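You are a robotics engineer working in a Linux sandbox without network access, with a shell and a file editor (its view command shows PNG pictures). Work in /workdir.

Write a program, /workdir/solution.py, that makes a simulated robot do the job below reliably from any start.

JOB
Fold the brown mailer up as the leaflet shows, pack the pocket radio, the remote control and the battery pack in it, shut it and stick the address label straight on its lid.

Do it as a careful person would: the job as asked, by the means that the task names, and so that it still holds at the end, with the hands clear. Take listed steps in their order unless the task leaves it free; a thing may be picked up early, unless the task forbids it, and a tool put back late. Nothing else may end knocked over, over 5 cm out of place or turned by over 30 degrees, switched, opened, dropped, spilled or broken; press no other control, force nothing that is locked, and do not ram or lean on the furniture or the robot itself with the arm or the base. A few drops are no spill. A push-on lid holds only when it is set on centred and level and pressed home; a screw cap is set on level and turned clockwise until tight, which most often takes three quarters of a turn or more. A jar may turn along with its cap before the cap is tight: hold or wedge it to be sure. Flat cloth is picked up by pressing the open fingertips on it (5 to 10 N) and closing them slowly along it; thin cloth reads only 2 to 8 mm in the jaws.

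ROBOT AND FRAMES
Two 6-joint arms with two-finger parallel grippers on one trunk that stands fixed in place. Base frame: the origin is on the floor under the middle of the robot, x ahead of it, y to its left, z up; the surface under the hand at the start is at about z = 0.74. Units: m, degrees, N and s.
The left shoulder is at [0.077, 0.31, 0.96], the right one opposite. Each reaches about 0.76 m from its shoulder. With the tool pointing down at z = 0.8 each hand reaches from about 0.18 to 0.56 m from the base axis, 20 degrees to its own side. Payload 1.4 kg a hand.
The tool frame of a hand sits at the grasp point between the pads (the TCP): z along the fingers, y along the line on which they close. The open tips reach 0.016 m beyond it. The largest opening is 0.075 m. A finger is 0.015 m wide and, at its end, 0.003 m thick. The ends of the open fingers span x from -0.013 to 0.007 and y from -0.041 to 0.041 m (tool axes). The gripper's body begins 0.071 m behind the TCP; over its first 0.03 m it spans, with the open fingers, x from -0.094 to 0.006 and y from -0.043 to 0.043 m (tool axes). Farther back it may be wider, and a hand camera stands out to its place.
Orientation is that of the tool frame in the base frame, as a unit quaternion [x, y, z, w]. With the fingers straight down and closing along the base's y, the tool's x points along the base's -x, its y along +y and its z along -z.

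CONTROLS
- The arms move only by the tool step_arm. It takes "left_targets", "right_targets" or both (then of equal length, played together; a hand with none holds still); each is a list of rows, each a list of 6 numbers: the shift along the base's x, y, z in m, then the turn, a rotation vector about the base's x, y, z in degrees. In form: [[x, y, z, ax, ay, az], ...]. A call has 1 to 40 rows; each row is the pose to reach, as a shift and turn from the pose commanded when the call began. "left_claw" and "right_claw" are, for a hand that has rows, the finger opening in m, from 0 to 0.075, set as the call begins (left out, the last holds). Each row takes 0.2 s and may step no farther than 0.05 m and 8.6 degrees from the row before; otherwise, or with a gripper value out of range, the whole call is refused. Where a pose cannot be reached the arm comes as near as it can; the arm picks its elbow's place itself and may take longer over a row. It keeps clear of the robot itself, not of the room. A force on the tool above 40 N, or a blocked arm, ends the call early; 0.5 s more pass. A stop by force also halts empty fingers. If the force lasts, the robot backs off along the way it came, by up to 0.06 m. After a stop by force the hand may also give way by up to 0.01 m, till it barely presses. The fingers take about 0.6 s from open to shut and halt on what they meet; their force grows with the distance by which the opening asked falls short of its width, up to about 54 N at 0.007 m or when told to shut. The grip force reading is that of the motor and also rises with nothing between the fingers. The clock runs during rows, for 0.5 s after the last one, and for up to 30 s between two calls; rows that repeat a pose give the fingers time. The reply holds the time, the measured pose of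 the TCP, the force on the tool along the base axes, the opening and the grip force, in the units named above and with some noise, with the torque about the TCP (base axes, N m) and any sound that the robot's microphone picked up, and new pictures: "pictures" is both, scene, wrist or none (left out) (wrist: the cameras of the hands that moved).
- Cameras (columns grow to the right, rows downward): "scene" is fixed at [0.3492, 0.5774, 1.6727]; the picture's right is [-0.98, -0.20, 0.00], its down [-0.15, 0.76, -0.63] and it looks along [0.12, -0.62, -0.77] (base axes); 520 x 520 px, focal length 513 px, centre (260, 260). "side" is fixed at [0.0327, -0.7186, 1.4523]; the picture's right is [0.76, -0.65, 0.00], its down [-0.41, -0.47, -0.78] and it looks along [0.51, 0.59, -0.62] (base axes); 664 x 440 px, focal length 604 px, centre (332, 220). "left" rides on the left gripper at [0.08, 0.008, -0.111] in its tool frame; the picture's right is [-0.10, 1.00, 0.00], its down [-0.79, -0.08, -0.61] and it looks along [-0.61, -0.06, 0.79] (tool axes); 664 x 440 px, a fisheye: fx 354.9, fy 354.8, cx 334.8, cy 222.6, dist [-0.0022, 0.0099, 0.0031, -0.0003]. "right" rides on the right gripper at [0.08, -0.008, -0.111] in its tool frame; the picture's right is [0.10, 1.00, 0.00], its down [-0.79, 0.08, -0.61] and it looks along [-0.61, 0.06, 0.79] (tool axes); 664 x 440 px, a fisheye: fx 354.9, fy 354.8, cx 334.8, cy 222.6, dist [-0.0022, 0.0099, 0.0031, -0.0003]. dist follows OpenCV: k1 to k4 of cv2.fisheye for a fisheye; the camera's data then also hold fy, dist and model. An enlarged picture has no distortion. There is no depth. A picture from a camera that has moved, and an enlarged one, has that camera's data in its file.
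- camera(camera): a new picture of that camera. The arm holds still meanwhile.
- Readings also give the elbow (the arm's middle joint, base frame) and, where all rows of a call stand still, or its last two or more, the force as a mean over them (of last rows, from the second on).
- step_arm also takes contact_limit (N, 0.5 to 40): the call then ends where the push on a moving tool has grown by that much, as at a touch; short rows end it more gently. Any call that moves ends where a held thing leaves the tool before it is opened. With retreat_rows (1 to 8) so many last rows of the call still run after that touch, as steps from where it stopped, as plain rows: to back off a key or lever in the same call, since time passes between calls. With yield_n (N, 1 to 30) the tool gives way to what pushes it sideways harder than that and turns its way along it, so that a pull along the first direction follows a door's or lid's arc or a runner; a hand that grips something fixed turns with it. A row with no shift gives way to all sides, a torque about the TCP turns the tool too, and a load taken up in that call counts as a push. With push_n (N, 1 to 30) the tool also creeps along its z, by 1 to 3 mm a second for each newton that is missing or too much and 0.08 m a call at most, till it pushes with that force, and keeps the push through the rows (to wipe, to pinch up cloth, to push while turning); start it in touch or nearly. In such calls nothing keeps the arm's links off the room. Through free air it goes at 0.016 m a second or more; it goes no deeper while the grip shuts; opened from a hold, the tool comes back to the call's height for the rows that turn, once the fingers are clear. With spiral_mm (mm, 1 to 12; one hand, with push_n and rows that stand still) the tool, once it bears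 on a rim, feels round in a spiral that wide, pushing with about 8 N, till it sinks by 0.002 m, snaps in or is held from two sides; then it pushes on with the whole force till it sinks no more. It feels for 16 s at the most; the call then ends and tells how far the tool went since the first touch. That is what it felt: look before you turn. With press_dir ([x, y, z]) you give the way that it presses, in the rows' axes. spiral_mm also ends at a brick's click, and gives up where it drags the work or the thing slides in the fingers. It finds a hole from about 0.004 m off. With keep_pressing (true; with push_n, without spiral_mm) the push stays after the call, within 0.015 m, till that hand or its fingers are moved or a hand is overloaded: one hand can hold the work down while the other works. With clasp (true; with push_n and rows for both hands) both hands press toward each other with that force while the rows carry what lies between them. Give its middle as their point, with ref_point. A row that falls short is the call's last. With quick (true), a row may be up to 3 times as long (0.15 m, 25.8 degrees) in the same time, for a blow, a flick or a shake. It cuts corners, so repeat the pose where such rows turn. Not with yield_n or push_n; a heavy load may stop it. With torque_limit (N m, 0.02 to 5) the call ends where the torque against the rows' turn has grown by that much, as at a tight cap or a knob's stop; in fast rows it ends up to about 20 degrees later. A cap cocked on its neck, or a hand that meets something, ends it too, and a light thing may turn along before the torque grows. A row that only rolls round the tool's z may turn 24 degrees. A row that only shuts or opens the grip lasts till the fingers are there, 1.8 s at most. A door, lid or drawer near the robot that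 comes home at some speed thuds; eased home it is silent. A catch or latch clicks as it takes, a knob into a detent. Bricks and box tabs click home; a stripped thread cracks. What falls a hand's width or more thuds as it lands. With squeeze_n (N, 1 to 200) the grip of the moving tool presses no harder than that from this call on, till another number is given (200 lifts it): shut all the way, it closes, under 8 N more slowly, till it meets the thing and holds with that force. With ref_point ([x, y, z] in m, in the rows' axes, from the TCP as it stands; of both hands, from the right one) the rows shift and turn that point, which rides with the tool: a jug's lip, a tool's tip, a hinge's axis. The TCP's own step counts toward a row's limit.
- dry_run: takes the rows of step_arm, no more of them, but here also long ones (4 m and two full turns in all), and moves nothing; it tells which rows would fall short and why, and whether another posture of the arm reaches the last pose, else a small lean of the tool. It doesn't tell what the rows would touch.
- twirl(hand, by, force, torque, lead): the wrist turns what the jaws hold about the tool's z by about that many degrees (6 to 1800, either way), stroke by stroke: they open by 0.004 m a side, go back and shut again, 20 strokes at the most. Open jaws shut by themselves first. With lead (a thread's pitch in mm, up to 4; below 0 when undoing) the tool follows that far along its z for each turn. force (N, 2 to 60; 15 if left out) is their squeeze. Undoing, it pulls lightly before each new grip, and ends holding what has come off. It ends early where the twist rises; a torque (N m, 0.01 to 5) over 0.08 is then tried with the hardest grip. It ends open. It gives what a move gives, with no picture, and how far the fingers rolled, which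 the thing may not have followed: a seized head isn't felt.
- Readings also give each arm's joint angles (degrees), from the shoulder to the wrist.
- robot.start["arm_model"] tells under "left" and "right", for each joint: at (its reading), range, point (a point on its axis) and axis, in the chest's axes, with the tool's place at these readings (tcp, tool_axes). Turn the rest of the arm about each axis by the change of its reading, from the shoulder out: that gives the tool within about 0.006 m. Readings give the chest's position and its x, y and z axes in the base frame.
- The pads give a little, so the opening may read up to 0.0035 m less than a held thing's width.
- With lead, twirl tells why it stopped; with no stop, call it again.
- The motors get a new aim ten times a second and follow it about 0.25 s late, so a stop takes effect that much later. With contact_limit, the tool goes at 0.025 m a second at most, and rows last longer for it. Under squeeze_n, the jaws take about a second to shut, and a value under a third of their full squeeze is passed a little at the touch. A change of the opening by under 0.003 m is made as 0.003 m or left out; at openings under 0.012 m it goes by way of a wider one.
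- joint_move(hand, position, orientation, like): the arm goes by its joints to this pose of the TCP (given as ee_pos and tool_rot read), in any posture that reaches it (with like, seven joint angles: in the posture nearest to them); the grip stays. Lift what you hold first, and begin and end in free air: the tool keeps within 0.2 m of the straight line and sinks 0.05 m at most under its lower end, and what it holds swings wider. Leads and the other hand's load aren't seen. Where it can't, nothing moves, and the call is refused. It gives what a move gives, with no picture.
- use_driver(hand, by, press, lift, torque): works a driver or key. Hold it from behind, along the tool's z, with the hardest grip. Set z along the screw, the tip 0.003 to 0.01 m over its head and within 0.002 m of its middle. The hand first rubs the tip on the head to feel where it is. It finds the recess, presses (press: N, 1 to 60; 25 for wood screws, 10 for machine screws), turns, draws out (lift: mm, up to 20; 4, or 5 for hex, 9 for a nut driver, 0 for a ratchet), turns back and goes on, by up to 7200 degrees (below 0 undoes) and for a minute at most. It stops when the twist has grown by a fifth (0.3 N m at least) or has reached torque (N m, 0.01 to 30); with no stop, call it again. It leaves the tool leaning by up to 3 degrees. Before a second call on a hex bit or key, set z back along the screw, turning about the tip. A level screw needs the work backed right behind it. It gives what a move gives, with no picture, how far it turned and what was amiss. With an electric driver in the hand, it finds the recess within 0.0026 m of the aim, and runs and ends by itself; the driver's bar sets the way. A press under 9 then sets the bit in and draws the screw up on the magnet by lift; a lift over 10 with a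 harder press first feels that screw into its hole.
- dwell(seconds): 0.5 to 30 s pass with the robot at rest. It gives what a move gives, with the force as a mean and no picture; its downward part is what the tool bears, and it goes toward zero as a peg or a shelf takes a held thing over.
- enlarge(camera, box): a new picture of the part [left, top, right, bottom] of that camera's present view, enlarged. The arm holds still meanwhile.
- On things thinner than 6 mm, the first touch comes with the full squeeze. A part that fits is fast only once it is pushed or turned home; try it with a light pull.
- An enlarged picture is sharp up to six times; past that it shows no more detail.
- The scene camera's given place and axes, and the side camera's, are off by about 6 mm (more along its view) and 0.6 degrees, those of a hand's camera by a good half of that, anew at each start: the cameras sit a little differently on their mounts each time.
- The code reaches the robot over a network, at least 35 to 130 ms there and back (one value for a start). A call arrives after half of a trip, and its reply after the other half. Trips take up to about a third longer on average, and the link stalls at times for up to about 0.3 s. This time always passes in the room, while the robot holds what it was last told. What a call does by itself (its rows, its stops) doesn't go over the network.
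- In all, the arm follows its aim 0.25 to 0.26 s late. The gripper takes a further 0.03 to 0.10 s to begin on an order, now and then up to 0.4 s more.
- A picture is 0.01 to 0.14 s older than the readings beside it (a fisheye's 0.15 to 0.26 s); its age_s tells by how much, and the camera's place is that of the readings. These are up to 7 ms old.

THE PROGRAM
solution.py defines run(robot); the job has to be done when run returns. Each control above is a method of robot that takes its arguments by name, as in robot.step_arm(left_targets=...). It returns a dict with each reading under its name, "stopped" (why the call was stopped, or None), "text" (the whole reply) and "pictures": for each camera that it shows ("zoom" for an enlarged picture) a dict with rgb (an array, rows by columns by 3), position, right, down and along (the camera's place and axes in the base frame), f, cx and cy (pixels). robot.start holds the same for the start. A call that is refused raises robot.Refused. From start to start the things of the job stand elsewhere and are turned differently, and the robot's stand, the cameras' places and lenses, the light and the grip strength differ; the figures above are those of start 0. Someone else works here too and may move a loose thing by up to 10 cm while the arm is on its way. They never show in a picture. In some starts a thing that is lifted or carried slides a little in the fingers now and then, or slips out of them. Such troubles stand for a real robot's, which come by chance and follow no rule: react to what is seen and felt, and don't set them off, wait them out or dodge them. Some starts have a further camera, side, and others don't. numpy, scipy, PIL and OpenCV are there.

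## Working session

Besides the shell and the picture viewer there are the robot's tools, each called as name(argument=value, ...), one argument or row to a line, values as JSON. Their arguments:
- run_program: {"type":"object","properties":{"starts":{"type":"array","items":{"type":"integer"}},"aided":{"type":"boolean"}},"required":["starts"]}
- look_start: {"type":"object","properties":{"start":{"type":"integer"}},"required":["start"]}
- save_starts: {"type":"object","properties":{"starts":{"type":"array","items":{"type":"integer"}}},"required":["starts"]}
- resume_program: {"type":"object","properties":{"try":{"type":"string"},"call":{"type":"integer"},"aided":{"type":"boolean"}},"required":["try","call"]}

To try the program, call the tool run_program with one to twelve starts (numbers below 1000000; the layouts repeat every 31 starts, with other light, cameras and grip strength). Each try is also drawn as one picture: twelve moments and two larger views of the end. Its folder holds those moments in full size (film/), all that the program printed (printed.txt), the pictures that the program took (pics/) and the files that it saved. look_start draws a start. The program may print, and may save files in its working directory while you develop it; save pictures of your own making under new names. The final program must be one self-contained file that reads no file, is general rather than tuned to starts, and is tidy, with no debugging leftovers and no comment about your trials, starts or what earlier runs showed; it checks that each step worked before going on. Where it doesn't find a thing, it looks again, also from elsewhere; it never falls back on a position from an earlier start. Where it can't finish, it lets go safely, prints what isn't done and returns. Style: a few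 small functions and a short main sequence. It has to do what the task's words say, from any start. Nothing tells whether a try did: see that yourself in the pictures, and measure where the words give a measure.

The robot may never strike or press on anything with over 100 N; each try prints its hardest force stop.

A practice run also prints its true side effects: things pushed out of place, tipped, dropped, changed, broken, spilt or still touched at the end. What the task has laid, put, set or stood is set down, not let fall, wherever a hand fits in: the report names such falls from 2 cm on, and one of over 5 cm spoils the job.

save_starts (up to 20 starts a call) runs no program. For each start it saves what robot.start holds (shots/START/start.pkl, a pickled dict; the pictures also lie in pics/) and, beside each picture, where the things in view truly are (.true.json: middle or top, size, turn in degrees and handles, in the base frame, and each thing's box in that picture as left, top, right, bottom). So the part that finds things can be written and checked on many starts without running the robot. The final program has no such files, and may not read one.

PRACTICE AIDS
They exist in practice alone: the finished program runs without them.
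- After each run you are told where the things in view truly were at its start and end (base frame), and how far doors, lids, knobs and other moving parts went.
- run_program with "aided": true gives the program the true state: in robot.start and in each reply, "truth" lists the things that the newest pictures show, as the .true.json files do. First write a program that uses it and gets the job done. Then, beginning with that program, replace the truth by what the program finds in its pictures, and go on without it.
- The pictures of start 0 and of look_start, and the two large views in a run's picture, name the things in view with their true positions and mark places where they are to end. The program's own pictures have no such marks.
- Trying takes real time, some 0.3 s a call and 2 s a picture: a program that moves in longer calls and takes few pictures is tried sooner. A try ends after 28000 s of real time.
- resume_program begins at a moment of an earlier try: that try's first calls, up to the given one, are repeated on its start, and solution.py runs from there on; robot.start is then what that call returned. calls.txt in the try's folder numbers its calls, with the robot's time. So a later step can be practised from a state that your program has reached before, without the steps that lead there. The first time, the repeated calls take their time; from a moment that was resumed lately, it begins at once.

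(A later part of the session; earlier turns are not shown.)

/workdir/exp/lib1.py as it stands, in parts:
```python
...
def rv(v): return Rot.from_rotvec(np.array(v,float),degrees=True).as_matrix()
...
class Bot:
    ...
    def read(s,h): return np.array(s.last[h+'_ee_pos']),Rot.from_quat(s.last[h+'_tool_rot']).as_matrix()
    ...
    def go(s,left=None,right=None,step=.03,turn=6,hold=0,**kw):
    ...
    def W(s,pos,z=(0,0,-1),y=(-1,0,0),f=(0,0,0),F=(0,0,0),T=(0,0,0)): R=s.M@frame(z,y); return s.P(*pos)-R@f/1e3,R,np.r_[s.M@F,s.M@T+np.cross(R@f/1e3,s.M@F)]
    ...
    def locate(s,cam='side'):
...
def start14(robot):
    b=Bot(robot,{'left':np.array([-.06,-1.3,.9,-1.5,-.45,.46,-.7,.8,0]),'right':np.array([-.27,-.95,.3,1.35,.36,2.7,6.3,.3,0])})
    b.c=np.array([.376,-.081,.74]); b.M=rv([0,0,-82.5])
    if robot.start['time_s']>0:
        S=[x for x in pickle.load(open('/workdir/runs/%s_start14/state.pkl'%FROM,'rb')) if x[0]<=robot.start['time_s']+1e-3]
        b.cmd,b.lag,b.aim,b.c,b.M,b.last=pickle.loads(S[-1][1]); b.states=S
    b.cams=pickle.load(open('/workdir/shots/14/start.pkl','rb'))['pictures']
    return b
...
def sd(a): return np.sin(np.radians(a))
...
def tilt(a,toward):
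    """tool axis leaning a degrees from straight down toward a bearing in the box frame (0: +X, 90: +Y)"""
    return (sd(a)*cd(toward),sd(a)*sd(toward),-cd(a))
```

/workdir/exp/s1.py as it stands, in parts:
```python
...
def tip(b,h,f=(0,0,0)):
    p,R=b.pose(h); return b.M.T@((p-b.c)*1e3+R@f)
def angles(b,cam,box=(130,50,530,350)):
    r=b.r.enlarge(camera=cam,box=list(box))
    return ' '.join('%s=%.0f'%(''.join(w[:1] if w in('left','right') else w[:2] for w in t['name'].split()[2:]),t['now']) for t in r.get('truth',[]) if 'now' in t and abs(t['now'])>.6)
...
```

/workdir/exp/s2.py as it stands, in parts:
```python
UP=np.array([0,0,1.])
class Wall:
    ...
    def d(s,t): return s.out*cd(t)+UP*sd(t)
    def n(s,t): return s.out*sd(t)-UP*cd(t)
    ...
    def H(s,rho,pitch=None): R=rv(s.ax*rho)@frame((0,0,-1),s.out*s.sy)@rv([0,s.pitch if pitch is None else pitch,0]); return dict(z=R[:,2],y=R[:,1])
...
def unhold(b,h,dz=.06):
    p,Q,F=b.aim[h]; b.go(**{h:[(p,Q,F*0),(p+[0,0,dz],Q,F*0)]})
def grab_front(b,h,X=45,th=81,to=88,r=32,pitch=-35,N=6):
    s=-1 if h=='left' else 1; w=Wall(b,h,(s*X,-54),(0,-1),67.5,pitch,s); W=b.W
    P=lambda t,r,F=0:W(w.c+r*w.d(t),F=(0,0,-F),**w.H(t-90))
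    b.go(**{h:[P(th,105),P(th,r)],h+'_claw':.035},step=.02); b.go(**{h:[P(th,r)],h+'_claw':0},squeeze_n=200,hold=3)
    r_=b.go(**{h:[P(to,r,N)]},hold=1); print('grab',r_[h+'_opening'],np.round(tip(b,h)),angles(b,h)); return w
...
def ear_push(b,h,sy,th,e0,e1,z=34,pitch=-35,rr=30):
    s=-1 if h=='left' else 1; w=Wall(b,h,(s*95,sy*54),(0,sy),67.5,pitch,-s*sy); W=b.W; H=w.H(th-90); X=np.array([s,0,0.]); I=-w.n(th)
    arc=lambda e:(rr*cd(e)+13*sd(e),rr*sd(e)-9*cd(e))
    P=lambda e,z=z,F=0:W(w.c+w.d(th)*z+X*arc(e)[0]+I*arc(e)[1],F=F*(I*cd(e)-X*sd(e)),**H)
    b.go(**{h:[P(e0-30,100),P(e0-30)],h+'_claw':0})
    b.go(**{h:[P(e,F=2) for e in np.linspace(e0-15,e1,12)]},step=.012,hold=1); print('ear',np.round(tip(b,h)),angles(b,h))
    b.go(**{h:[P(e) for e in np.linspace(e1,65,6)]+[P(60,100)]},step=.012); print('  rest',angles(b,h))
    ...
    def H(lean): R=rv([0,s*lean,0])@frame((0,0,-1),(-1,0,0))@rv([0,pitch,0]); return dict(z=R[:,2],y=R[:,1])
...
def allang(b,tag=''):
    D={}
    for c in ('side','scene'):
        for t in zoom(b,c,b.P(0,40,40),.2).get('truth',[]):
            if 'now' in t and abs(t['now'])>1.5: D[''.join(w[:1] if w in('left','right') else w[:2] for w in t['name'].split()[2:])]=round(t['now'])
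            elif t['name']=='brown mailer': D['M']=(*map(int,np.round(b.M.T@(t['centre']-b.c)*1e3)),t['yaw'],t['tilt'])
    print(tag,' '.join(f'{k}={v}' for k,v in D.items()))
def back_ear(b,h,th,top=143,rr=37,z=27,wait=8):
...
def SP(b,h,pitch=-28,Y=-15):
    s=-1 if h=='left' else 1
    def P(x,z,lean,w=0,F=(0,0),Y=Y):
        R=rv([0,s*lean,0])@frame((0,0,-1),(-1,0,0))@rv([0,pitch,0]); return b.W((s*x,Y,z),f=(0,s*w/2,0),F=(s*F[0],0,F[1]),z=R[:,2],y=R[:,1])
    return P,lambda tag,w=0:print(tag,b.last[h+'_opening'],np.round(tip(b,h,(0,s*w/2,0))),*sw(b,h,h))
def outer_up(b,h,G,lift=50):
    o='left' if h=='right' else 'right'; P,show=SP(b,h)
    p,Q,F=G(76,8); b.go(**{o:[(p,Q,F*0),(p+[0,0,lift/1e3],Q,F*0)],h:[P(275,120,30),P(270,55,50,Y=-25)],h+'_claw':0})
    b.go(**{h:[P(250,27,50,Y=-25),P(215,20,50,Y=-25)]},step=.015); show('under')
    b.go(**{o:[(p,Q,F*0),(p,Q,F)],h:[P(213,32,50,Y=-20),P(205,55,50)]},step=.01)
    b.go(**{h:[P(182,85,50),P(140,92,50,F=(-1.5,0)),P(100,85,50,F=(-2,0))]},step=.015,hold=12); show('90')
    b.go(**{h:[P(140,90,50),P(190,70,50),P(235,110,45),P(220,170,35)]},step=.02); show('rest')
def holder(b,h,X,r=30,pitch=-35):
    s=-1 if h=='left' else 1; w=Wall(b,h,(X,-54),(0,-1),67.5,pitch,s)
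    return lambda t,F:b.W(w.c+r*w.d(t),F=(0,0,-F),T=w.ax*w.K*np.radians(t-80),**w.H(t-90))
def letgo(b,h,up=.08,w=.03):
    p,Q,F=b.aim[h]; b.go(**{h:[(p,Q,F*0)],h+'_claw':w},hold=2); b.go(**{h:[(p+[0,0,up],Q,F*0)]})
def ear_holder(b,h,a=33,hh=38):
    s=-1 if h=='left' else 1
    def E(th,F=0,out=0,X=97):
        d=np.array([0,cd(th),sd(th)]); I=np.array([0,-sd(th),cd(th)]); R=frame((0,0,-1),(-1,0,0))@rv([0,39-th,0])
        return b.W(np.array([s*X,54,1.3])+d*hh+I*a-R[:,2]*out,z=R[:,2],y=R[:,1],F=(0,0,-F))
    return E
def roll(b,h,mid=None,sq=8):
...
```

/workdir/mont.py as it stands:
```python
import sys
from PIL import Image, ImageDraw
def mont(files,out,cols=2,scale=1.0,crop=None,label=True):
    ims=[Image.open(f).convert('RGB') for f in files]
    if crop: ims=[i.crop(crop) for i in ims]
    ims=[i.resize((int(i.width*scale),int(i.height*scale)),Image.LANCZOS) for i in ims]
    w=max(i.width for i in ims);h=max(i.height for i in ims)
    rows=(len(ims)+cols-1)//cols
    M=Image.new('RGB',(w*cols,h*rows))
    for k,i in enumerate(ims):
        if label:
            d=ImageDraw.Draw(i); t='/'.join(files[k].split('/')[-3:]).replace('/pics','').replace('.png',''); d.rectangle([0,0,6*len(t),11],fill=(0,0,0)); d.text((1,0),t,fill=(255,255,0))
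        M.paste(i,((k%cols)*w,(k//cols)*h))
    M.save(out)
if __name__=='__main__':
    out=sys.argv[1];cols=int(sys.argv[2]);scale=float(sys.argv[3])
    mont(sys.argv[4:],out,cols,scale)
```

```bash
cd /workdir && cat > exp/e24.py <<'E'
FROM='044'
def run(robot):
    b=start14(robot); W=b.W; b.locate(); t=tip(b,'right'); h='left'
    G0=holder(b,'right',t[0],r=t[2]/sd(75),pitch=-30)
    def G(t,F): p,Q,f=G0(48,F); return p,Q,np.r_[f[:3],0,0,0]
    b.go(right=[G0(70,0),G(0,0)]); b.M=rv([0,0,-90]); b.c=np.array([.41,-.1,.74]); b.go(right=[G(0,0)],step=.01); b.go(right=[G(0,8)],hold=1); b.locate(); allang(b)
    b.go(left=[W((-250,-20,170),z=tilt(35,20),y=(-1,0,0))])
    outer_up(b,h,G); P,show=roll(b,h); allang(b)
    P,show=SP(b,h,-40,22)
    b.go(left=[P(95,26,0)],left_claw=.016,hold=3); show('loose')
    b.go(left=[P(95,25,0)],left_claw=0,squeeze_n=3,hold=8); show('sq3')
    for F in (10,20,28): b.go(left=[P(95,19,0,F=(0,-F))],hold=2); show(F); print(b.last['left_ft_force'])
E
./mk e24 45
```

```text
dry ok 45 calls
```

resume_program(
  try="runs/044_start14",
  call=45,
  aided=true,
)

```text
start 14: the program crashed; ended at 68 s after 2 calls; force stops 0; side effects: ml box front is still touched; picture: runs/063_start14/film.png
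truly, at the start (base frame, m): brown mailer middle [0.376, -0.081, 0.741], turned -82.0 degrees; pocket radio middle [0.334, 0.216, 0.748], turned -82.0 degrees; brown mailer inside top [0.38, -0.08, 0.743], turned -82.0 degrees; remote control middle [0.462, 0.275, 0.748], turned -116.0 degrees; battery pack middle [0.545, 0.192, 0.748], turned -96.0 degrees; address label middle [0.449, -0.428, 0.815], turned -71.0 degrees; brown mailer front wall middle [0.289, -0.093, 0.741], turned to 0.0 degrees (shut 90.0, open 0.0); brown mailer right front ear middle [0.306, -0.21, 0.741], turned to -0.0 degrees (shut 90.0, open 0.0); brown mailer right outer wall middle [0.393, -0.212, 0.741], turned to -0.0 degrees (shut 90.0, open 0.0); brown mailer left front ear middle [0.274, 0.025, 0.741], turned to -0.0 degrees (shut 90.0, open 0.0); brown mailer right wall top middle [0.398, -0.249, 0.741], turned to 0.0 degrees (shut 90.0, open 0.0); brown mailer back wall middle [0.463, -0.069, 0.741], turned to -0.0 degrees (shut 90.0, open 0.0); brown mailer left outer wall middle [0.358, 0.05, 0.741], turned to -0.0 degrees (shut 90.0, open 0.0); brown mailer right back ear middle [0.477, -0.187, 0.741], turned to 0.0 degrees (shut 90.0, open 0.0); brown mailer right inner wall middle [0.403, -0.286, 0.741], turned to 0.0 degrees (shut 90.0, open 0.0); brown mailer left wall top middle [0.353, 0.087, 0.741], turned to 0.0 degrees (shut 90.0, open 0.0)
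truly, at the end (base frame, m): brown mailer middle [0.367, -0.073, 0.745], turned -82.0 degrees; pocket radio middle [0.334, 0.216, 0.748], turned -82.0 degrees; brown mailer inside top [0.371, -0.072, 0.746], turned -82.0 degrees; remote control middle [0.462, 0.275, 0.748], turned -116.0 degrees; battery pack middle [0.545, 0.192, 0.748], turned -96.0 degrees; address label middle [0.449, -0.428, 0.815], turned -71.0 degrees; brown mailer right front ear middle [0.321, -0.198, 0.78], turned to 0.2 degrees (shut 90.0, open 0.0); brown mailer front wall middle [0.305, -0.081, 0.779], turned to 73.5 degrees (shut 90.0, open 0.0); brown mailer right outer wall middle [0.385, -0.204, 0.747], turned to 0.1 degrees (shut 90.0, open 0.0); brown mailer right wall top middle [0.39, -0.241, 0.748], turned to -0.1 degrees (shut 90.0, open 0.0); brown mailer right inner wall middle [0.395, -0.277, 0.748], turned to -0.1 degrees (shut 90.0, open 0.0); brown mailer right back ear middle [0.468, -0.179, 0.745], turned to 0.1 degrees (shut 90.0, open 0.0); brown mailer back wall middle [0.454, -0.061, 0.743], turned to 1.5 degrees (shut 90.0, open 0.0); brown mailer left front ear middle [0.289, 0.037, 0.776], turned to -0.0 degrees (shut 90.0, open 0.0); brown mailer left outer wall middle [0.349, 0.059, 0.743], turned to 0.7 degrees (shut 90.0, open 0.0); brown mailer left back ear middle [0.436, 0.057, 0.742], turned to 0.8 degrees (shut 90.0, open 0.0)
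truly, parts that move: brown mailer front wall turns from 90 (shut) to 0 (open) degrees: 0 at the start, 0 to 91.8 on the way, 73.5 at the end; brown mailer right front ear turns from 90 (shut) to 0 (open) degrees: -0 at the start, -0 to 0.2 on the way, 0.2 at the end; brown mailer right outer wall turns from 90 (shut) to 0 (open) degrees: -0 at the start, -0 to 0.5 on the way, 0.1 at the end; brown mailer left front ear turns from 90 (shut) to 0 (open) degrees: -0 at the start, -0 to -0 on the way, -0 at the end; brown mailer right wall top turns from 90 (shut) to 0 (open) degrees: 0 at the start, -0.1 to 0 on the way, -0.1 at the end; brown mailer back wall turns from 90 (shut) to 0 (open) degrees: -0 at the start, -0.2 to 1.5 on the way, 1.5 at the end; brown mailer left outer wall turns from 90 (shut) to 0 (open) degrees: -0 at the start, -0 to 0.7 on the way, 0.7 at the end; brown mailer right back ear turns from 90 (shut) to 0 (open) degrees: 0 at the start, 0 to 0.1 on the way, 0.1 at the end
Traceback (most recent call last):
  File "solution.py", line 387, in run
    b.go(right=[G0(70,0),G(0,0)]); b.M=rv([0,0,-90]); b.c=np.array([.41,-.1,.74]); b.go(right=[G(0,0)],step=.01); b.go(right=[G(0,8)],hold=1); b.locate(); allang(b)
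    ~~~~^^^^^^^^^^^^^^^^^^^^^^^^^
  File "solution.py", line 43, in go
    if not (np.all(q>LIM[:,0]+1) and np.all(q<LIM[:,1]-1)): raise RuntimeError(f'reach {h} {np.round(s.M.T@(w[0]-s.c)*1e3)} {q}')
                                                            ^^^^^^^^^^^^^^^^^^^^^^^^^^^^^^^^^^^^^^^^^^^^^^^^^^^^^^^^^^^^^^^^^^^^^
RuntimeError: reach right [ 61. -71.  20.] [ 35.1211  30.7604 175.6907 -76.9648  79.0879 -72.6681]
```

```bash
cd /workdir && python3 - <<'E'
s=open('exp/e24.py').read()
s=s.replace("b.go(right=[G0(70,0),G(0,0)]); b.M=rv([0,0,-90]); b.c=np.array([.41,-.1,.74]); b.go(right=[G(0,0)],step=.01)","b.M=rv([0,0,-90]); b.c=np.array([.425,-.1,.74]); b.go(right=[G0(74,0),G(0,0)],step=.01)")
open('exp/e24.py','w').write(s)
E
./mk e24 45
```

```text
dry ok 44 calls
```

resume_program(
  try="runs/044_start14",
  call=45,
  aided=true,
)

```text
start 14: the program ran to its end; ended at 114 s after 44 calls; force stops 1, the hardest at 40 N; side effects: ml box front is still touched; ml box left side is still touched; picture: runs/064_start14/film.png
truly, at the start (base frame, m): brown mailer middle [0.376, -0.081, 0.741], turned -82.0 degrees; pocket radio middle [0.334, 0.216, 0.748], turned -82.0 degrees; brown mailer inside top [0.38, -0.08, 0.743], turned -82.0 degrees; remote control middle [0.462, 0.275, 0.748], turned -116.0 degrees; battery pack middle [0.545, 0.192, 0.748], turned -96.0 degrees; address label middle [0.449, -0.428, 0.815], turned -71.0 degrees; brown mailer front wall middle [0.289, -0.093, 0.741], turned to 0.0 degrees (shut 90.0, open 0.0); brown mailer right front ear middle [0.306, -0.21, 0.741], turned to -0.0 degrees (shut 90.0, open 0.0); brown mailer right outer wall middle [0.393, -0.212, 0.741], turned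 to -0.0 degrees (shut 90.0, open 0.0); brown mailer left front ear middle [0.274, 0.025, 0.741], turned to -0.0 degrees (shut 90.0, open 0.0); brown mailer right wall top middle [0.398, -0.249, 0.741], turned to 0.0 degrees (shut 90.0, open 0.0); brown mailer back wall middle [0.463, -0.069, 0.741], turned to -0.0 degrees (shut 90.0, open 0.0); brown mailer left outer wall middle [0.358, 0.05, 0.741], turned to -0.0 degrees (shut 90.0, open 0.0); brown mailer right back ear middle [0.477, -0.187, 0.741], turned to 0.0 degrees (shut 90.0, open 0.0); brown mailer right inner wall middle [0.403, -0.286, 0.741], turned to 0.0 degrees (shut 90.0, open 0.0); brown mailer left wall top middle [0.353, 0.087, 0.741], turned to 0.0 degrees (shut 90.0, open 0.0)
truly, at the end (base frame, m): brown mailer middle [0.413, -0.116, 0.742], turned -94.0 degrees; pocket radio middle [0.334, 0.216, 0.748], turned -82.0 degrees; brown mailer inside top [0.417, -0.116, 0.744], turned -94.0 degrees; remote control middle [0.462, 0.275, 0.748], turned -116.0 degrees; battery pack middle [0.545, 0.192, 0.748], turned -96.0 degrees; address label middle [0.449, -0.428, 0.815], turned -71.0 degrees; brown mailer left outer wall middle [0.419, -0.031, 0.773], turned to 114.3 degrees (shut 90.0, open 0.0); brown mailer right front ear middle [0.329, -0.228, 0.767], turned to 0.1 degrees (shut 90.0, open 0.0); brown mailer left wall top middle [0.418, -0.048, 0.806], turned to 30.7 degrees (shut 90.0, open 0.0); brown mailer front wall middle [0.337, -0.11, 0.767], turned to 48.3 degrees (shut 90.0, open 0.0); brown mailer left front ear middle [0.346, 0.009, 0.765], turned to -1.4 degrees (shut 90.0, open 0.0); brown mailer left back ear middle [0.508, -0.003, 0.742], turned to 0.9 degrees (shut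 90.0, open 0.0); brown mailer left inner wall middle [0.416, -0.078, 0.827], turned to 0.3 degrees (shut 90.0, open 0.0); brown mailer right outer wall middle [0.403, -0.248, 0.743], turned to 0.1 degrees (shut 90.0, open 0.0); brown mailer right wall top middle [0.401, -0.285, 0.744], turned to -0.1 degrees (shut 90.0, open 0.0); brown mailer back wall middle [0.501, -0.122, 0.742], turned to -0.0 degrees (shut 90.0, open 0.0)
truly, parts that move: brown mailer front wall turns from 90 (shut) to 0 (open) degrees: 0 at the start, 0 to 73.5 on the way, 48.3 at the end; brown mailer right front ear turns from 90 (shut) to 0 (open) degrees: -0 at the start, -0 to 0.2 on the way, 0.1 at the end; brown mailer right outer wall turns from 90 (shut) to 0 (open) degrees: -0 at the start, -0 to 0.1 on the way, 0.1 at the end; brown mailer left front ear turns from 90 (shut) to 0 (open) degrees: -0 at the start, -1.5 to -0 on the way, -1.4 at the end; brown mailer right wall top turns from 90 (shut) to 0 (open) degrees: 0 at the start, -0.1 to 0 on the way, -0.1 at the end; brown mailer back wall turns from 90 (shut) to 0 (open) degrees: -0 at the start, -0 to 1.5 on the way, -0 at the end; brown mailer left outer wall turns from 90 (shut) to 0 (open) degrees: -0 at the start, -0 to 122.6 on the way, 114.3 at the end; brown mailer right back ear turns from 90 (shut) to 0 (open) degrees: 0 at the start, 0 to 0.1 on the way, 0.1 at the end
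 M=(0, 0, 2, -91.0, 0) frwa=49
under 0.0 [-219.  -23.   18.] [1.4, 0.3, 0.2, -0.0, 0.9, 39.3, None] 242.3 5.5
90 0.0 [-96. -17.  87.] [89.6, 3.7, 2.9, -1.5, 0.9, 48.6, None] 90.9 145.0
rest 0.0 [-220.  -17.  171.] None 1.3 1.4 -1.5 None 48.6 -0.0
90 0.0 [-98. -16. 106.] [88.6, 2.3, 1.6, -1.5, 0.9, 48.6, None] 96.8 145.3
open 0.0703 [-99. -18. 105.] [88.2, 3.4, 2.8, -1.5, 0.9, 48.6, None] 94.9 145.2
in 0.0703 [-57. -20.  87.] [113.9, 3.3, 2.8, -1.5, 0.9, 48.6, None] 33.0 129.5
turn 0.0602 [-48. -17.  65.] [122.6, 26.2, 5.8, -1.5, 0.9, 48.0, 0.0] -6.8 91.8
130 0.0188 [-54. -11.  57.] [121.4, 63.1, 5.5, -1.4, 0.9, 48.0, 0.0] -12.2 46.8
160 0.0 [-54.   8.  63.] [121.1, 41.6, 1.2, -1.4, 0.9, 48.1, 0.0] -9.9 80.8
180 0.0 [-54.   8.  63.] [121.4, 41.6, 1.2, -1.4, 0.9, 48.1, 0.0] -10.3 80.2
 M=(11, -3, 1, -94.0, 0) lwato=42 louwa=121 frwa=48
loose 0.0162 [-57.  29.  62.] [122.5, 51.5, 0.8, -1.4, 0.9, 46.7, 0.8] -14.0 65.6
sq3 0.0 [-91.  25.  27.] [105.5, 29.6, 0.1, -1.4, 0.9, 48.3, 0.0] 26.1 120.5
STOP stopped in row 5 (left hand): the force on the tool passed its limit at 40 N (the readings are from after the stop); the commanded pose is now the measured one
10 0.0 [-94.  14.   5.] [113.6, 30.7, 0.3, -1.4, 0.9, 48.1, -0.0] 9.1 107.7
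[1.9, -0.3, 0.8]
20 0.0 [-97.  10.   1.] [114.3, 30.7, 0.3, -1.4, 0.9, 48.3, -0.0] 7.8 106.6
[-0.2, 0.2, 13.2]
28 0.0 [-99.   7.  -2.] [114.3, 30.7, 0.3, -1.4, 0.9, 48.3, -0.0] 7.8 106.6
[-1.3, 1.5, 23.0]
```

```bash
cd /workdir; cat runs/056_start14/printed.txt | cut -c1-220; tail -18 runs/056_start14/calls.txt | tr '\n' ';'
```

```text
hold [-50.4 152.7   2. ] [-1. -2. 17.]
20 23 -1.1; 35 34 -0.7; 50 46 0.8; 65 56 4.3; 80 88 1.2; 95 98 0.0; 105 102 1.3; 112 114 0.4; top M=(0, 81, 53, -92.0, 107) bawa=107
back M=(-2, -5, 3, -91.0, 2) frwa=78 bawa=49
hold [-55.9  25.5   4.7] [-1. -1. 15.]
open [ 68. -52.  53.] lbaea=1 frwa=80 bawa=48 lliwi=1
115 [ 66. -21.  51.] [-54.  26.   3.] [-6. -0.  4.] lbaea=1 frwa=110 bawa=49
170 [63.  2. 29.] [-55.  27.   3.] [-2. -4. 22.] rfrea=-32 lbaea=1 lfrea=-32 frwa=149 bawa=49
rest lbaea=1 bawa=49 rfrea=-20 frwa=80 lfrea=-20 lliwi=1 li=6
 M=(5, 10, 1, -85.0, 0) bawa=49 rfrea=-20 frwa=80 lfrea=-20 li=6
[ 0.39   -0.0777  0.74  ] [ 0.0823 -0.9966]
71 104.4 s enlarge;72 104.4 s enlarge;73 107.0 s step_arm;74 108.4 s step_arm;75 109.9 s step_arm;76 111.3 s step_arm;77 111.3 s enlarge;78 113.3 s step_arm;79 113.4 s enlarge;80 116.0 s step_arm;81 116.0 s enlarge;82 119.8 s step_arm;83 120.8 s step_arm;84 120.9 s enlarge;85 120.9 s enlarge;86 121.0 s enlarge;87 121.1 s enlarge;88 121.1 s enlarge;
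```

```bash
cd /workdir && cat > exp/e25.py <<'E'
FROM='056'
def run(robot):
    b=start14(robot); W=b.W; h='right'; p,Q,F=b.aim[h]
    for k in (5,10,14,18,22):
        r=b.go(right=[(p,Q,F+[0,0,-k,0,0,0])],hold=4); print(k,np.round(tip(b,h,(0,17,0))),np.round(r['right_ft_force']),angles(b,h))
        if r['right_ft_force'][2]>33 or r['stopped']: break
    b.go(right=[b.aim[h]],hold=12); print(angles(b,h))
    w=Wall(b,h,(63,-54),(0,-1),67.5,-35,1); f=(0,17,0)
    b.go(right=[W(w.c+52*w.d(t)+w.n(t)*(1.3+max(0,15*sd(90-t))),f=f,F=-w.n(t)*max(0,t-88)/7,**w.H(0)) for t in np.linspace(165,76,16)]); b.go(right=[W(w.c+52*w.d(76)+UP*50,f=f,**w.H(0))]); allang(b)
E
./mk e25 81
```

```text
dry ok 16 calls
```

resume_program(
  try="runs/056_start14",
  call=81,
  aided=true,
)

```text
start 14: the program ran to its end; ended at 134 s after 16 calls; force stops 0; side effects: ml box is still touched; picture: runs/065_start14/film.png
truly, at the start (base frame, m): brown mailer middle [0.376, -0.081, 0.741], turned -82.0 degrees; pocket radio middle [0.334, 0.216, 0.748], turned -82.0 degrees; brown mailer inside top [0.38, -0.08, 0.743], turned -82.0 degrees; remote control middle [0.462, 0.275, 0.748], turned -116.0 degrees; battery pack middle [0.545, 0.192, 0.748], turned -96.0 degrees; address label middle [0.449, -0.428, 0.815], turned -71.0 degrees; brown mailer front wall middle [0.289, -0.093, 0.741], turned to 0.0 degrees (shut 90.0, open 0.0); brown mailer right front ear middle [0.306, -0.21, 0.741], turned to -0.0 degrees (shut 90.0, open 0.0); brown mailer right outer wall middle [0.393, -0.212, 0.741], turned to -0.0 degrees (shut 90.0, open 0.0); brown mailer left front ear middle [0.274, 0.025, 0.741], turned to -0.0 degrees (shut 90.0, open 0.0);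 brown mailer right wall top middle [0.398, -0.249, 0.741], turned to 0.0 degrees (shut 90.0, open 0.0); brown mailer back wall middle [0.463, -0.069, 0.741], turned to -0.0 degrees (shut 90.0, open 0.0); brown mailer left outer wall middle [0.358, 0.05, 0.741], turned to -0.0 degrees (shut 90.0, open 0.0); brown mailer right back ear middle [0.477, -0.187, 0.741], turned to 0.0 degrees (shut 90.0, open 0.0); brown mailer right inner wall middle [0.403, -0.286, 0.741], turned to 0.0 degrees (shut 90.0, open 0.0); brown mailer left wall top middle [0.353, 0.087, 0.741], turned to 0.0 degrees (shut 90.0, open 0.0)
truly, at the end (base frame, m): brown mailer middle [0.39, -0.078, 0.741], turned -85.0 degrees; pocket radio middle [0.336, 0.222, 0.748], turned -84.0 degrees; brown mailer inside top [0.394, -0.077, 0.743], turned -85.0 degrees; remote control middle [0.462, 0.275, 0.748], turned -116.0 degrees; battery pack middle [0.545, 0.192, 0.748], turned -96.0 degrees; address label middle [0.449, -0.428, 0.815], turned -71.0 degrees; brown mailer left back ear middle [0.455, 0.047, 0.766], turned to 0.8 degrees (shut 90.0, open 0.0); brown mailer left outer wall middle [0.379, 0.054, 0.741], turned to 0.0 degrees (shut 90.0, open 0.0); brown mailer back wall middle [0.466, -0.071, 0.767], turned to 48.6 degrees (shut 90.0, open 0.0); brown mailer right front ear middle [0.327, -0.195, 0.773], turned to -45.0 degrees (shut 90.0, open 0.0); brown mailer front wall middle [0.335, -0.082, 0.775], turned to 87.3 degrees (shut 90.0, open 0.0); brown mailer left wall top middle [0.376, 0.092, 0.742], turned to -0.0 degrees (shut 90.0, open 0.0); brown mailer left front ear middle [0.308, 0.028, 0.773], turned to -45.0 degrees (shut 90.0, open 0.0); brown mailer left lid wing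 middle [0.509, 0.045, 0.835], turned to 0.9 degrees (shut 90.0, open 0.0); brown mailer left inner wall middle [0.373, 0.128, 0.742], turned to -0.0 degrees (shut 90.0, open 0.0); brown mailer lid middle [0.519, -0.067, 0.835], turned to 5.8 degrees (shut 90.0, open 0.0)
truly, parts that move: brown mailer front wall turns from 90 (shut) to 0 (open) degrees: 0 at the start, 0 to 162 on the way, 87.3 at the end; brown mailer right front ear turns from 90 (shut) to 0 (open) degrees: -0 at the start, -78.9 to 0.2 on the way, -45 at the end; brown mailer right outer wall turns from 90 (shut) to 0 (open) degrees: -0 at the start, -0 to 0.4 on the way, 0.1 at the end; brown mailer left front ear turns from 90 (shut) to 0 (open) degrees: -0 at the start, -78.9 to -0 on the way, -45 at the end; brown mailer right wall top turns from 90 (shut) to 0 (open) degrees: 0 at the start, -0.1 to 0 on the way, -0.1 at the end; brown mailer back wall turns from 90 (shut) to 0 (open) degrees: -0 at the start, -0 to 107 on the way, 48.6 at the end; brown mailer left outer wall turns from 90 (shut) to 0 (open) degrees: -0 at the start, -0 to 0.7 on the way, 0 at the end; brown mailer right back ear turns from 90 (shut) to 0 (open) degrees: 0 at the start, 0 to 0.1 on the way, 0.1 at the end
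5 [63.  5. 20.] [-0. -2. 18.] rfrea=-75 lfrea=-75 lbaea=1 frwa=160 bawa=49
10 [63.  5. 19.] [-2. -3. 24.] rfrea=-78 lfrea=-78 lbaea=1 frwa=161 bawa=49
14 [64.  2. 16.] [-2. -3. 29.] rfrea=-79 lfrea=-79 lbaea=1 frwa=162 bawa=49
18 [64.  0. 13.] [-2. -3. 31.] rfrea=-79 lfrea=-79 lbaea=1 frwa=162 bawa=49
22 [64. -0. 13.] [-1. -3. 37.] rfrea=-79 lfrea=-79 lbaea=1 frwa=162 bawa=49
rfrea=-79 lfrea=-79 lbaea=1 frwa=162 bawa=49
 M=(5, 10, 1, -85.0, 0) bawa=49 rfrea=-45 frwa=87 lfrea=-45 li=6
```

```bash
cd /workdir; tail -1 runs/065_start14/calls.txt; python3 - <<'E'
s=open('exp/s2.py').read()
s=s.replace("p,Q,F=G(76,8); b.go(**{o:[(p,Q,F*0),(p+[0,0,lift/1e3],Q,F*0)],h:[P(275,120,30)","p,Q,F=G(83,8); b.go(**{o:[(p,Q,F*0),(p+[0,0,lift/1e3],Q,F*0)],h:[P(275,120,30)")
s=s.replace("T=w.ax*w.K*np.radians(t-80)","T=w.ax*w.K*np.radians(t-87)")
open('exp/s2.py','w').write(s)
E
cat > exp/e26.py <<'E'
FROM='065'
def run(robot):
    b=start14(robot); W=b.W; b.locate()
    grab_front(b,'right',X=50,th=86,to=83,r=30); unhold(b,'left',.09); G=holder(b,'right',50)
    b.go(left=[W((-220,40,140),z=tilt(40,10),y=(0,1,0)),W((-220,40,140),z=tilt(45,10),y=(-1,0,0))]); b.go(right=[G(83,0)])
    b.M=rv([0,0,-90]); b.c=np.array([.385,-.075,.74]); b.go(right=[G(83,0)],step=.01); b.go(right=[G(83,10)],hold=1); b.locate(); print(b.c,tip(b,'right')); G=holder(b,'right',tip(b,'right')[0])
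    back_ear(b,'left',49,z=32)
    b.go(left=[W((-150,-20,140),z=tilt(35,20),y=(-1,0,0))])
    ear_push(b,'left',-1,83,-45,156)
    b.go(left=[W((-200,-20,130),z=tilt(35,20),y=(-1,0,0))]); b.locate(); G=holder(b,'right',tip(b,'right')[0])
    outer_up(b,'left',G); allang(b); b.locate()
    b.go(right=[holder(b,'right',tip(b,'right')[0])(86,0)]); letgo(b,'right'); b.go(right=[W((200,-20,150),z=tilt(30,180),y=(0,-1,0))],left=[W((-150,-40,190),z=tilt(30,0),y=(0,1,0))]); b.locate(); allang(b)
    grab_front(b,'left',X=40,th=86,to=83,r=30); G=holder(b,'left',-40); b.go(left=[G(83,0)])
    b.M=rv([0,0,-88]); b.c=np.array([.385,.02,.74]); b.go(left=[G(83,0)],step=.015); b.go(left=[G(83,10)],hold=1); b.locate(); print(b.c,tip(b,'left')); G=holder(b,'left',tip(b,'left')[0])
    b.go(right=[W((220,40,140),z=tilt(45,170),y=(-1,0,0))])
    back_ear(b,'right',47,z=32,top=150)
    b.go(right=[W((150,-20,140),z=tilt(35,160),y=(-1,0,0))])
    ear_push(b,'right',-1,83,-45,150)
    b.go(right=[W((200,-20,130),z=tilt(35,160),y=(-1,0,0))]); b.locate(); G=holder(b,'left',tip(b,'left')[0])
    outer_up(b,'right',G); b.go(left=[G(87,10)]); allang(b); b.locate()
E
./mk e26 97
```

```text
97 133.9 s enlarge
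dry ok 96 calls
```

resume_program(
  try="runs/065_start14",
  call=97,
  aided=true,
)

```text
start 14: the program ran to its end; ended at 257 s after 96 calls; force stops 0; side effects: ml box front is still touched; picture: runs/066_start14/film.png
truly, at the start (base frame, m): brown mailer middle [0.376, -0.081, 0.741], turned -82.0 degrees; pocket radio middle [0.334, 0.216, 0.748], turned -82.0 degrees; brown mailer inside top [0.38, -0.08, 0.743], turned -82.0 degrees; remote control middle [0.462, 0.275, 0.748], turned -116.0 degrees; battery pack middle [0.545, 0.192, 0.748], turned -96.0 degrees; address label middle [0.449, -0.428, 0.815], turned -71.0 degrees; brown mailer front wall middle [0.289, -0.093, 0.741], turned to 0.0 degrees (shut 90.0, open 0.0); brown mailer right front ear middle [0.306, -0.21, 0.741], turned to -0.0 degrees (shut 90.0, open 0.0); brown mailer right outer wall middle [0.393, -0.212, 0.741], turned to -0.0 degrees (shut 90.0, open 0.0); brown mailer left front ear middle [0.274, 0.025, 0.741], turned to -0.0 degrees (shut 90.0, open 0.0); brown mailer right wall top middle [0.398, -0.249, 0.741], turned to 0.0 degrees (shut 90.0, open 0.0); brown mailer back wall middle [0.463, -0.069, 0.741], turned to -0.0 degrees (shut 90.0, open 0.0); brown mailer left outer wall middle [0.358, 0.05, 0.741], turned to -0.0 degrees (shut 90.0, open 0.0); brown mailer right back ear middle [0.477, -0.187, 0.741], turned to 0.0 degrees (shut 90.0, open 0.0); brown mailer right inner wall middle [0.403, -0.286, 0.741], turned to 0.0 degrees (shut 90.0, open 0.0); brown mailer left wall top middle [0.353, 0.087, 0.741], turned to 0.0 degrees (shut 90.0, open 0.0)
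truly, at the end (base frame, m): brown mailer middle [0.383, 0.036, 0.741], turned -85.0 degrees; pocket radio middle [0.336, 0.222, 0.748], turned -84.0 degrees; brown mailer inside top [0.387, 0.037, 0.743], turned -85.0 degrees; remote control middle [0.462, 0.275, 0.748], turned -116.0 degrees; battery pack middle [0.545, 0.192, 0.748], turned -96.0 degrees; address label middle [0.449, -0.428, 0.815], turned -71.0 degrees; brown mailer front wall middle [0.328, 0.032, 0.775], turned to 87.4 degrees (shut 90.0, open 0.0); brown mailer left front ear middle [0.343, 0.13, 0.775], turned to 84.4 degrees (shut 90.0, open 0.0); brown mailer left outer wall middle [0.373, 0.161, 0.762], turned to 37.1 degrees (shut 90.0, open 0.0); brown mailer left wall top middle [0.37, 0.191, 0.785], turned to 0.5 degrees (shut 90.0, open 0.0); brown mailer right inner wall middle [0.398, -0.139, 0.817], turned to 1.4 degrees (shut 90.0, open 0.0); brown mailer left back ear middle [0.434, 0.144, 0.781], turned to 69.4 degrees (shut 90.0, open 0.0); brown mailer back wall middle [0.46, 0.043, 0.766], turned to 46.8 degrees (shut 90.0, open 0.0); brown mailer left inner wall middle [0.368, 0.22, 0.807], turned to 0.6 degrees (shut 90.0, open 0.0); brown mailer right front ear middle [0.36, -0.063, 0.775], turned to 85.1 degrees (shut 90.0, open 0.0); brown mailer right wall top middle [0.396, -0.113, 0.791], turned to 1.3 degrees (shut 90.0, open 0.0)
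truly, parts that move: brown mailer front wall turns from 90 (shut) to 0 (open) degrees: 0 at the start, 0 to 162 on the way, 87.4 at the end; brown mailer right front ear turns from 90 (shut) to 0 (open) degrees: -0 at the start, -78.9 to 164.1 on the way, 85.1 at the end; brown mailer right outer wall turns from 90 (shut) to 0 (open) degrees: -0 at the start, -0 to 86 on the way, 86 at the end; brown mailer left front ear turns from 90 (shut) to 0 (open) degrees: -0 at the start, -78.9 to 164.2 on the way, 84.4 at the end; brown mailer right wall top turns from 90 (shut) to 0 (open) degrees: 0 at the start, -0.1 to 11 on the way, 1.3 at the end; brown mailer back wall turns from 90 (shut) to 0 (open) degrees: -0 at the start, -0 to 55.2 on the way, 46.8 at the end; brown mailer left outer wall turns from 90 (shut) to 0 (open) degrees: -0 at the start, -0 to 87 on the way, 37.1 at the end; brown mailer right back ear turns from 90 (shut) to 0 (open) degrees: 0 at the start, 0 to 137.7 on the way, 86.5 at the end
grab 0.0022 [ 50. -59.  30.] rfrea=-45 frwa=82 lbaea=1 bawa=49 lfrea=-45 lliwi=1
[ 0.385  -0.0749  0.74  ] [ 50.9901 -59.2765  29.8694]
behind [-132.   89.   11.] lbaea=1 rfrea=-45 frwa=82 lliwi=1 bawa=49
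ear [-105.   45.   48.] lbaea=74 rfrea=-45 frwa=85 lliwi=1 rouwa=1 lfrea=-45 bawa=55
ear [-72.  50.  45.] lbaea=126 rfrea=-45 frwa=82 bawa=48 lliwi=1 lfrea=-56 li=6
 M=(1, 1, 1, -90.0, 0) lbaea=126 rfrea=-45 frwa=82 bawa=48 lfrea=-56 li=6
rest M=(1, 0, 2, -90.0, 0) rfrea=-45 frwa=82 lbaea=70 lfrea=-55
ear [-74. -43.  35.] lfrea=164 rfrea=-45 frwa=82 lbaea=70
  rest rfrea=-45 frwa=82 lfrea=84 lbaea=70
under 0.0 [-223.  -22.   16.] [1.8, -0.2, -0.2, 84.5, None, 63.7, 47.3] 242.3 5.3
90 0.0 [-97. -17.  87.] [87.0, 4.3, 3.2, 88.9, 87.3, 82.5, None] 96.3 145.1
rest 0.0 [-221.  -16.  171.] None 1.3 1.4 84.5 None 82.5 47.3
 M=(8, 4, 2, -91.0, 0) rfrea=-45 frwa=82 bawa=47 lfrea=84
 M=(0, 0, 1, -91.0, 0) rfrea=-45 lfrea=84 louwa=44
grab 0.002 [-40. -59.  28.] frwa=82 lfrea=84 louwa=38 lbaea=70 bawa=48 linwa=1 rfrea=-45
[0.379  0.0244 0.74  ] [-41.5951 -56.1848  26.5147]
behind [130.  91.  14.] frwa=83 lfrea=84 louwa=38 lbaea=70
ear [104.  47.  49.] rbaea=75 frwa=87 lfrea=84 rouwa=1 louwa=37 rfrea=-45
ear [67. 50. 29.] rbaea=138 frwa=83 lfrea=84 bawa=47 louwa=37 rfrea=-45
 M=(-3, 4, 1, -87.0, 0) rbaea=138 frwa=83 lfrea=84 bawa=47 louwa=37 rfrea=-45
rest M=(-3, 4, 2, -87.0, 0) frwa=83 lfrea=84 rbaea=75 louwa=37 rfrea=-45
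ear [ 77. -40.  35.] rfrea=164 frwa=83 lfrea=84 louwa=37 rbaea=75 lbaea=69
  rest frwa=83 lfrea=84 rfrea=85 louwa=37 lbaea=69 rbaea=75
under 0.0 [221. -23.  18.] [1.6, -0.1, -0.1, 85.1, None, 60.4, None] 242.4 5.1
90 0.0 [ 98. -17.  85.] [86.0, 3.5, 2.4, 88.7, 86.5, 83.1, None] 100.8 145.2
rest 0.0 [220. -17. 170.] None 1.3 1.4 85.1 None 83.0 46.8
 M=(-9, 0, 1, -85.0, 0) frwa=87 lfrea=84 louwa=37 lbaea=69 bawa=47 rfrea=85
```

```bash
cd /workdir && tail -1 runs/066_start14/calls.txt; cat > exp/e27.py <<'E'
FROM='066'
def run(robot):
    b=start14(robot); W=b.W; E=ear_holder(b,'right',a=24,hh=42)
    b.go(right=[E(45,out=130,X=104),E(45,out=50,X=104),E(45,X=104)],right_claw=.035); b.go(right=[E(45,X=100)],right_claw=0,squeeze_n=200,hold=3); print(b.last['right_opening'],tip(b,'right'))
    b.go(right=[E(t,(t-45)/2.5) for t in range(50,81,5)],hold=2); print(tip(b,'right')); allang(b)
    b.go(left=[holder(b,'left',tip(b,'left')[0])(95,5)],hold=8); b.go(left=[holder(b,'left',tip(b,'left')[0])(87,0)])
    letgo(b,'left',.11); b.go(left=[W((-200,-20,180),z=tilt(35,0),y=(0,1,0)),W((-225,-15,170),z=tilt(35,20),y=(-1,0,0))]); b.locate(); allang(b)
    P,show=roll(b,'left',dict(right=[E(94,18,X=96)])); allang(b)
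    P,show=SP(b,'left',-40,22)
    b.go(left=[P(95,26,0)],left_claw=.016,hold=3); show('loose')
    b.go(left=[P(95,25,0)],left_claw=0,squeeze_n=3,hold=8); show('sq3')
    for F in (10,20,28): b.go(left=[P(95,19,0,F=(0,-F))],hold=2); show(F); print(b.last['left_ft_force'])
    allang(b)
E
./mk e27 193
```

```text
193 256.8 s enlarge
dry ok 43 calls
```

resume_program(
  try="runs/066_start14",
  call=193,
  aided=true,
)

```text
start 14: the program ran to its end; ended at 300 s after 43 calls; force stops 0; side effects: ml box right front ear is still touched; ml box left front ear is still touched; ml box right back ear is still touched; ml box left back ear is still touched; picture: runs/067_start14/film.png
truly, at the start (base frame, m): brown mailer middle [0.376, -0.081, 0.741], turned -82.0 degrees; pocket radio middle [0.334, 0.216, 0.748], turned -82.0 degrees; brown mailer inside top [0.38, -0.08, 0.743], turned -82.0 degrees; remote control middle [0.462, 0.275, 0.748], turned -116.0 degrees; battery pack middle [0.545, 0.192, 0.748], turned -96.0 degrees; address label middle [0.449, -0.428, 0.815], turned -71.0 degrees; brown mailer front wall middle [0.289, -0.093, 0.741], turned to 0.0 degrees (shut 90.0, open 0.0); brown mailer right front ear middle [0.306, -0.21, 0.741], turned to -0.0 degrees (shut 90.0, open 0.0); brown mailer right outer wall middle [0.393, -0.212, 0.741], turned to -0.0 degrees (shut 90.0, open 0.0); brown mailer left front ear middle [0.274, 0.025, 0.741], turned to -0.0 degrees (shut 90.0, open 0.0); brown mailer right wall top middle [0.398, -0.249, 0.741], turned to 0.0 degrees (shut 90.0, open 0.0); brown mailer back wall middle [0.463, -0.069, 0.741], turned to -0.0 degrees (shut 90.0, open 0.0); brown mailer left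 outer wall middle [0.358, 0.05, 0.741], turned to -0.0 degrees (shut 90.0, open 0.0); brown mailer right back ear middle [0.477, -0.187, 0.741], turned to 0.0 degrees (shut 90.0, open 0.0); brown mailer right inner wall middle [0.403, -0.286, 0.741], turned to 0.0 degrees (shut 90.0, open 0.0); brown mailer left wall top middle [0.353, 0.087, 0.741], turned to 0.0 degrees (shut 90.0, open 0.0)
truly, at the end (base frame, m): brown mailer middle [0.39, 0.031, 0.741], turned -87.0 degrees; pocket radio middle [0.336, 0.222, 0.748], turned -84.0 degrees; brown mailer inside top [0.394, 0.031, 0.743], turned -87.0 degrees; remote control middle [0.462, 0.275, 0.748], turned -116.0 degrees; battery pack middle [0.545, 0.192, 0.748], turned -96.0 degrees; address label middle [0.449, -0.428, 0.815], turned -71.0 degrees; brown mailer right back ear middle [0.426, -0.062, 0.774], turned to 90.1 degrees (shut 90.0, open 0.0); brown mailer left outer wall middle [0.383, 0.158, 0.76], turned to 33.3 degrees (shut 90.0, open 0.0); brown mailer left back ear middle [0.415, 0.128, 0.774], turned to 87.8 degrees (shut 90.0, open 0.0); brown mailer left front ear middle [0.352, 0.125, 0.776], turned to 87.3 degrees (shut 90.0, open 0.0); brown mailer right outer wall middle [0.397, -0.092, 0.765], turned to 42.5 degrees (shut 90.0, open 0.0); brown mailer right front ear middle [0.363, -0.068, 0.776], turned to 84.4 degrees (shut 90.0, open 0.0); brown mailer right wall top middle [0.399, -0.12, 0.79], turned to 1.2 degrees (shut 90.0, open 0.0); brown mailer left wall top middle [0.381, 0.189, 0.781], turned to -0.1 degrees (shut 90.0, open 0.0); brown mailer right lid wing middle [0.445, -0.078, 0.861], turned to 0.2 degrees (shut 90.0, open 0.0); brown mailer right inner wall middle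 [0.4, -0.146, 0.816], turned to 1.3 degrees (shut 90.0, open 0.0)
truly, parts that move: brown mailer front wall turns from 90 (shut) to 0 (open) degrees: 0 at the start, 0 to 92.6 on the way, 84 at the end; brown mailer right front ear turns from 90 (shut) to 0 (open) degrees: -0 at the start, -45.3 to 164.1 on the way, 84.4 at the end; brown mailer right outer wall turns from 90 (shut) to 0 (open) degrees: -0 at the start, -0 to 86 on the way, 42.5 at the end; brown mailer left front ear turns from 90 (shut) to 0 (open) degrees: -0 at the start, -55.5 to 164.2 on the way, 87.3 at the end; brown mailer right wall top turns from 90 (shut) to 0 (open) degrees: 0 at the start, -0.1 to 11 on the way, 1.2 at the end; brown mailer back wall turns from 90 (shut) to 0 (open) degrees: -0 at the start, -0 to 79.1 on the way, 78.1 at the end; brown mailer left outer wall turns from 90 (shut) to 0 (open) degrees: -0 at the start, -0 to 87 on the way, 33.3 at the end; brown mailer right back ear turns from 90 (shut) to 0 (open) degrees: 0 at the start, 0 to 137.7 on the way, 90.1 at the end
0.002 [92.7069 65.3286 50.655 ]
[92.5898 33.3775 45.8904]
 M=(-5, 1, 1, -87.0, 0) rbaea=88 rouwa=43 frwa=87 lfrea=84 rfrea=85 louwa=37 bawa=78
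 M=(0, 0, 2, -87.0, 0) rbaea=88 rouwa=43 rfrea=85 bawa=78 li=6 frwa=84
90 0.0 [-96. -19. 109.] None 0.0 0.1 84.4 None None None
open 0.0703 [-99. -19. 106.] [32.0, -0.1, 0.1, 84.4, None, None, None] 220.5 77.7
in 0.0703 [-56. -21.  88.] 32.1 -0.1 None 84.4 83.9 None None
turn 0.0602 [-56. -22.  51.] 32.1 -0.1 None 84.4 83.9 None None
130 0.0364 [-83. -19.  30.] 32.1 -0.1 None 84.4 83.9 None None
160 0.0084 [-91. -19.  23.] 32.2 -0.1 None 88.1 83.9 None None
180 0.0028 [-93. -17.  23.] 32.3 -0.1 None 91.3 83.9 None None
 M=(2, 4, 1, -86.0, 0) lfrea=91 rbaea=91 rouwa=42 rfrea=85 louwa=32 lbaea=84
loose 0.0157 [-95.  20.  25.] 32.2 -0.1 None 84.5 83.9 None None
sq3 0.0034 [-96.  20.  23.] 33.3 -0.1 None 86.4 87.3 None None
10 0.0034 [-98.  15.   8.] 30.8 -0.1 None 86.1 86.4 None None
[-0.4, -0.8, 8.4]
20 0.0028 [-97.  13.   6.] 33.3 -0.1 None 87.1 87.7 None None
[-0.1, -0.4, 20.4]
28 0.0028 [-101.    8.    1.] 33.3 -0.1 None 87.3 87.8 None None
[0.0, 1.0, 25.1]
 M=(2, 5, 1, -87.0, 0) rbaea=90 louwa=33 lbaea=88 lfrea=87 rouwa=42 rfrea=84
```

```bash
cd /workdir && ls runs/067_start14/pics/*.png | tr '\n' ' '; python3 mont.py v/a.png 2 1 $(ls runs/067_start14/pics/*.png | sed -n '3,4p') $(ls runs/067_start14/pics/*.png | tail -2)
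```

```text
runs/067_start14/pics/232_zoom.png runs/067_start14/pics/237_zoom.png runs/067_start14/pics/238_zoom.png runs/067_start14/pics/245_zoom.png runs/067_start14/pics/246_zoom.png runs/067_start14/pics/247_zoom.png runs/067_start14/pics/248_zoom.png runs/067_start14/pics/251_zoom.png runs/067_start14/pics/253_zoom.png runs/067_start14/pics/255_zoom.png runs/067_start14/pics/257_zoom.png runs/067_start14/pics/259_zoom.png runs/067_start14/pics/261_zoom.png runs/067_start14/pics/264_zoom.png runs/067_start14/pics/265_zoom.png runs/067_start14/pics/266_zoom.png runs/067_start14/pics/268_zoom.png runs/067_start14/pics/270_zoom.png runs/067_start14/pics/272_zoom.png runs/067_start14/pics/274_zoom.png runs/067_start14/pics/276_zoom.png runs/067_start14/pics/277_zoom.png runs/067_start14/pics/278_zoom.png 
```

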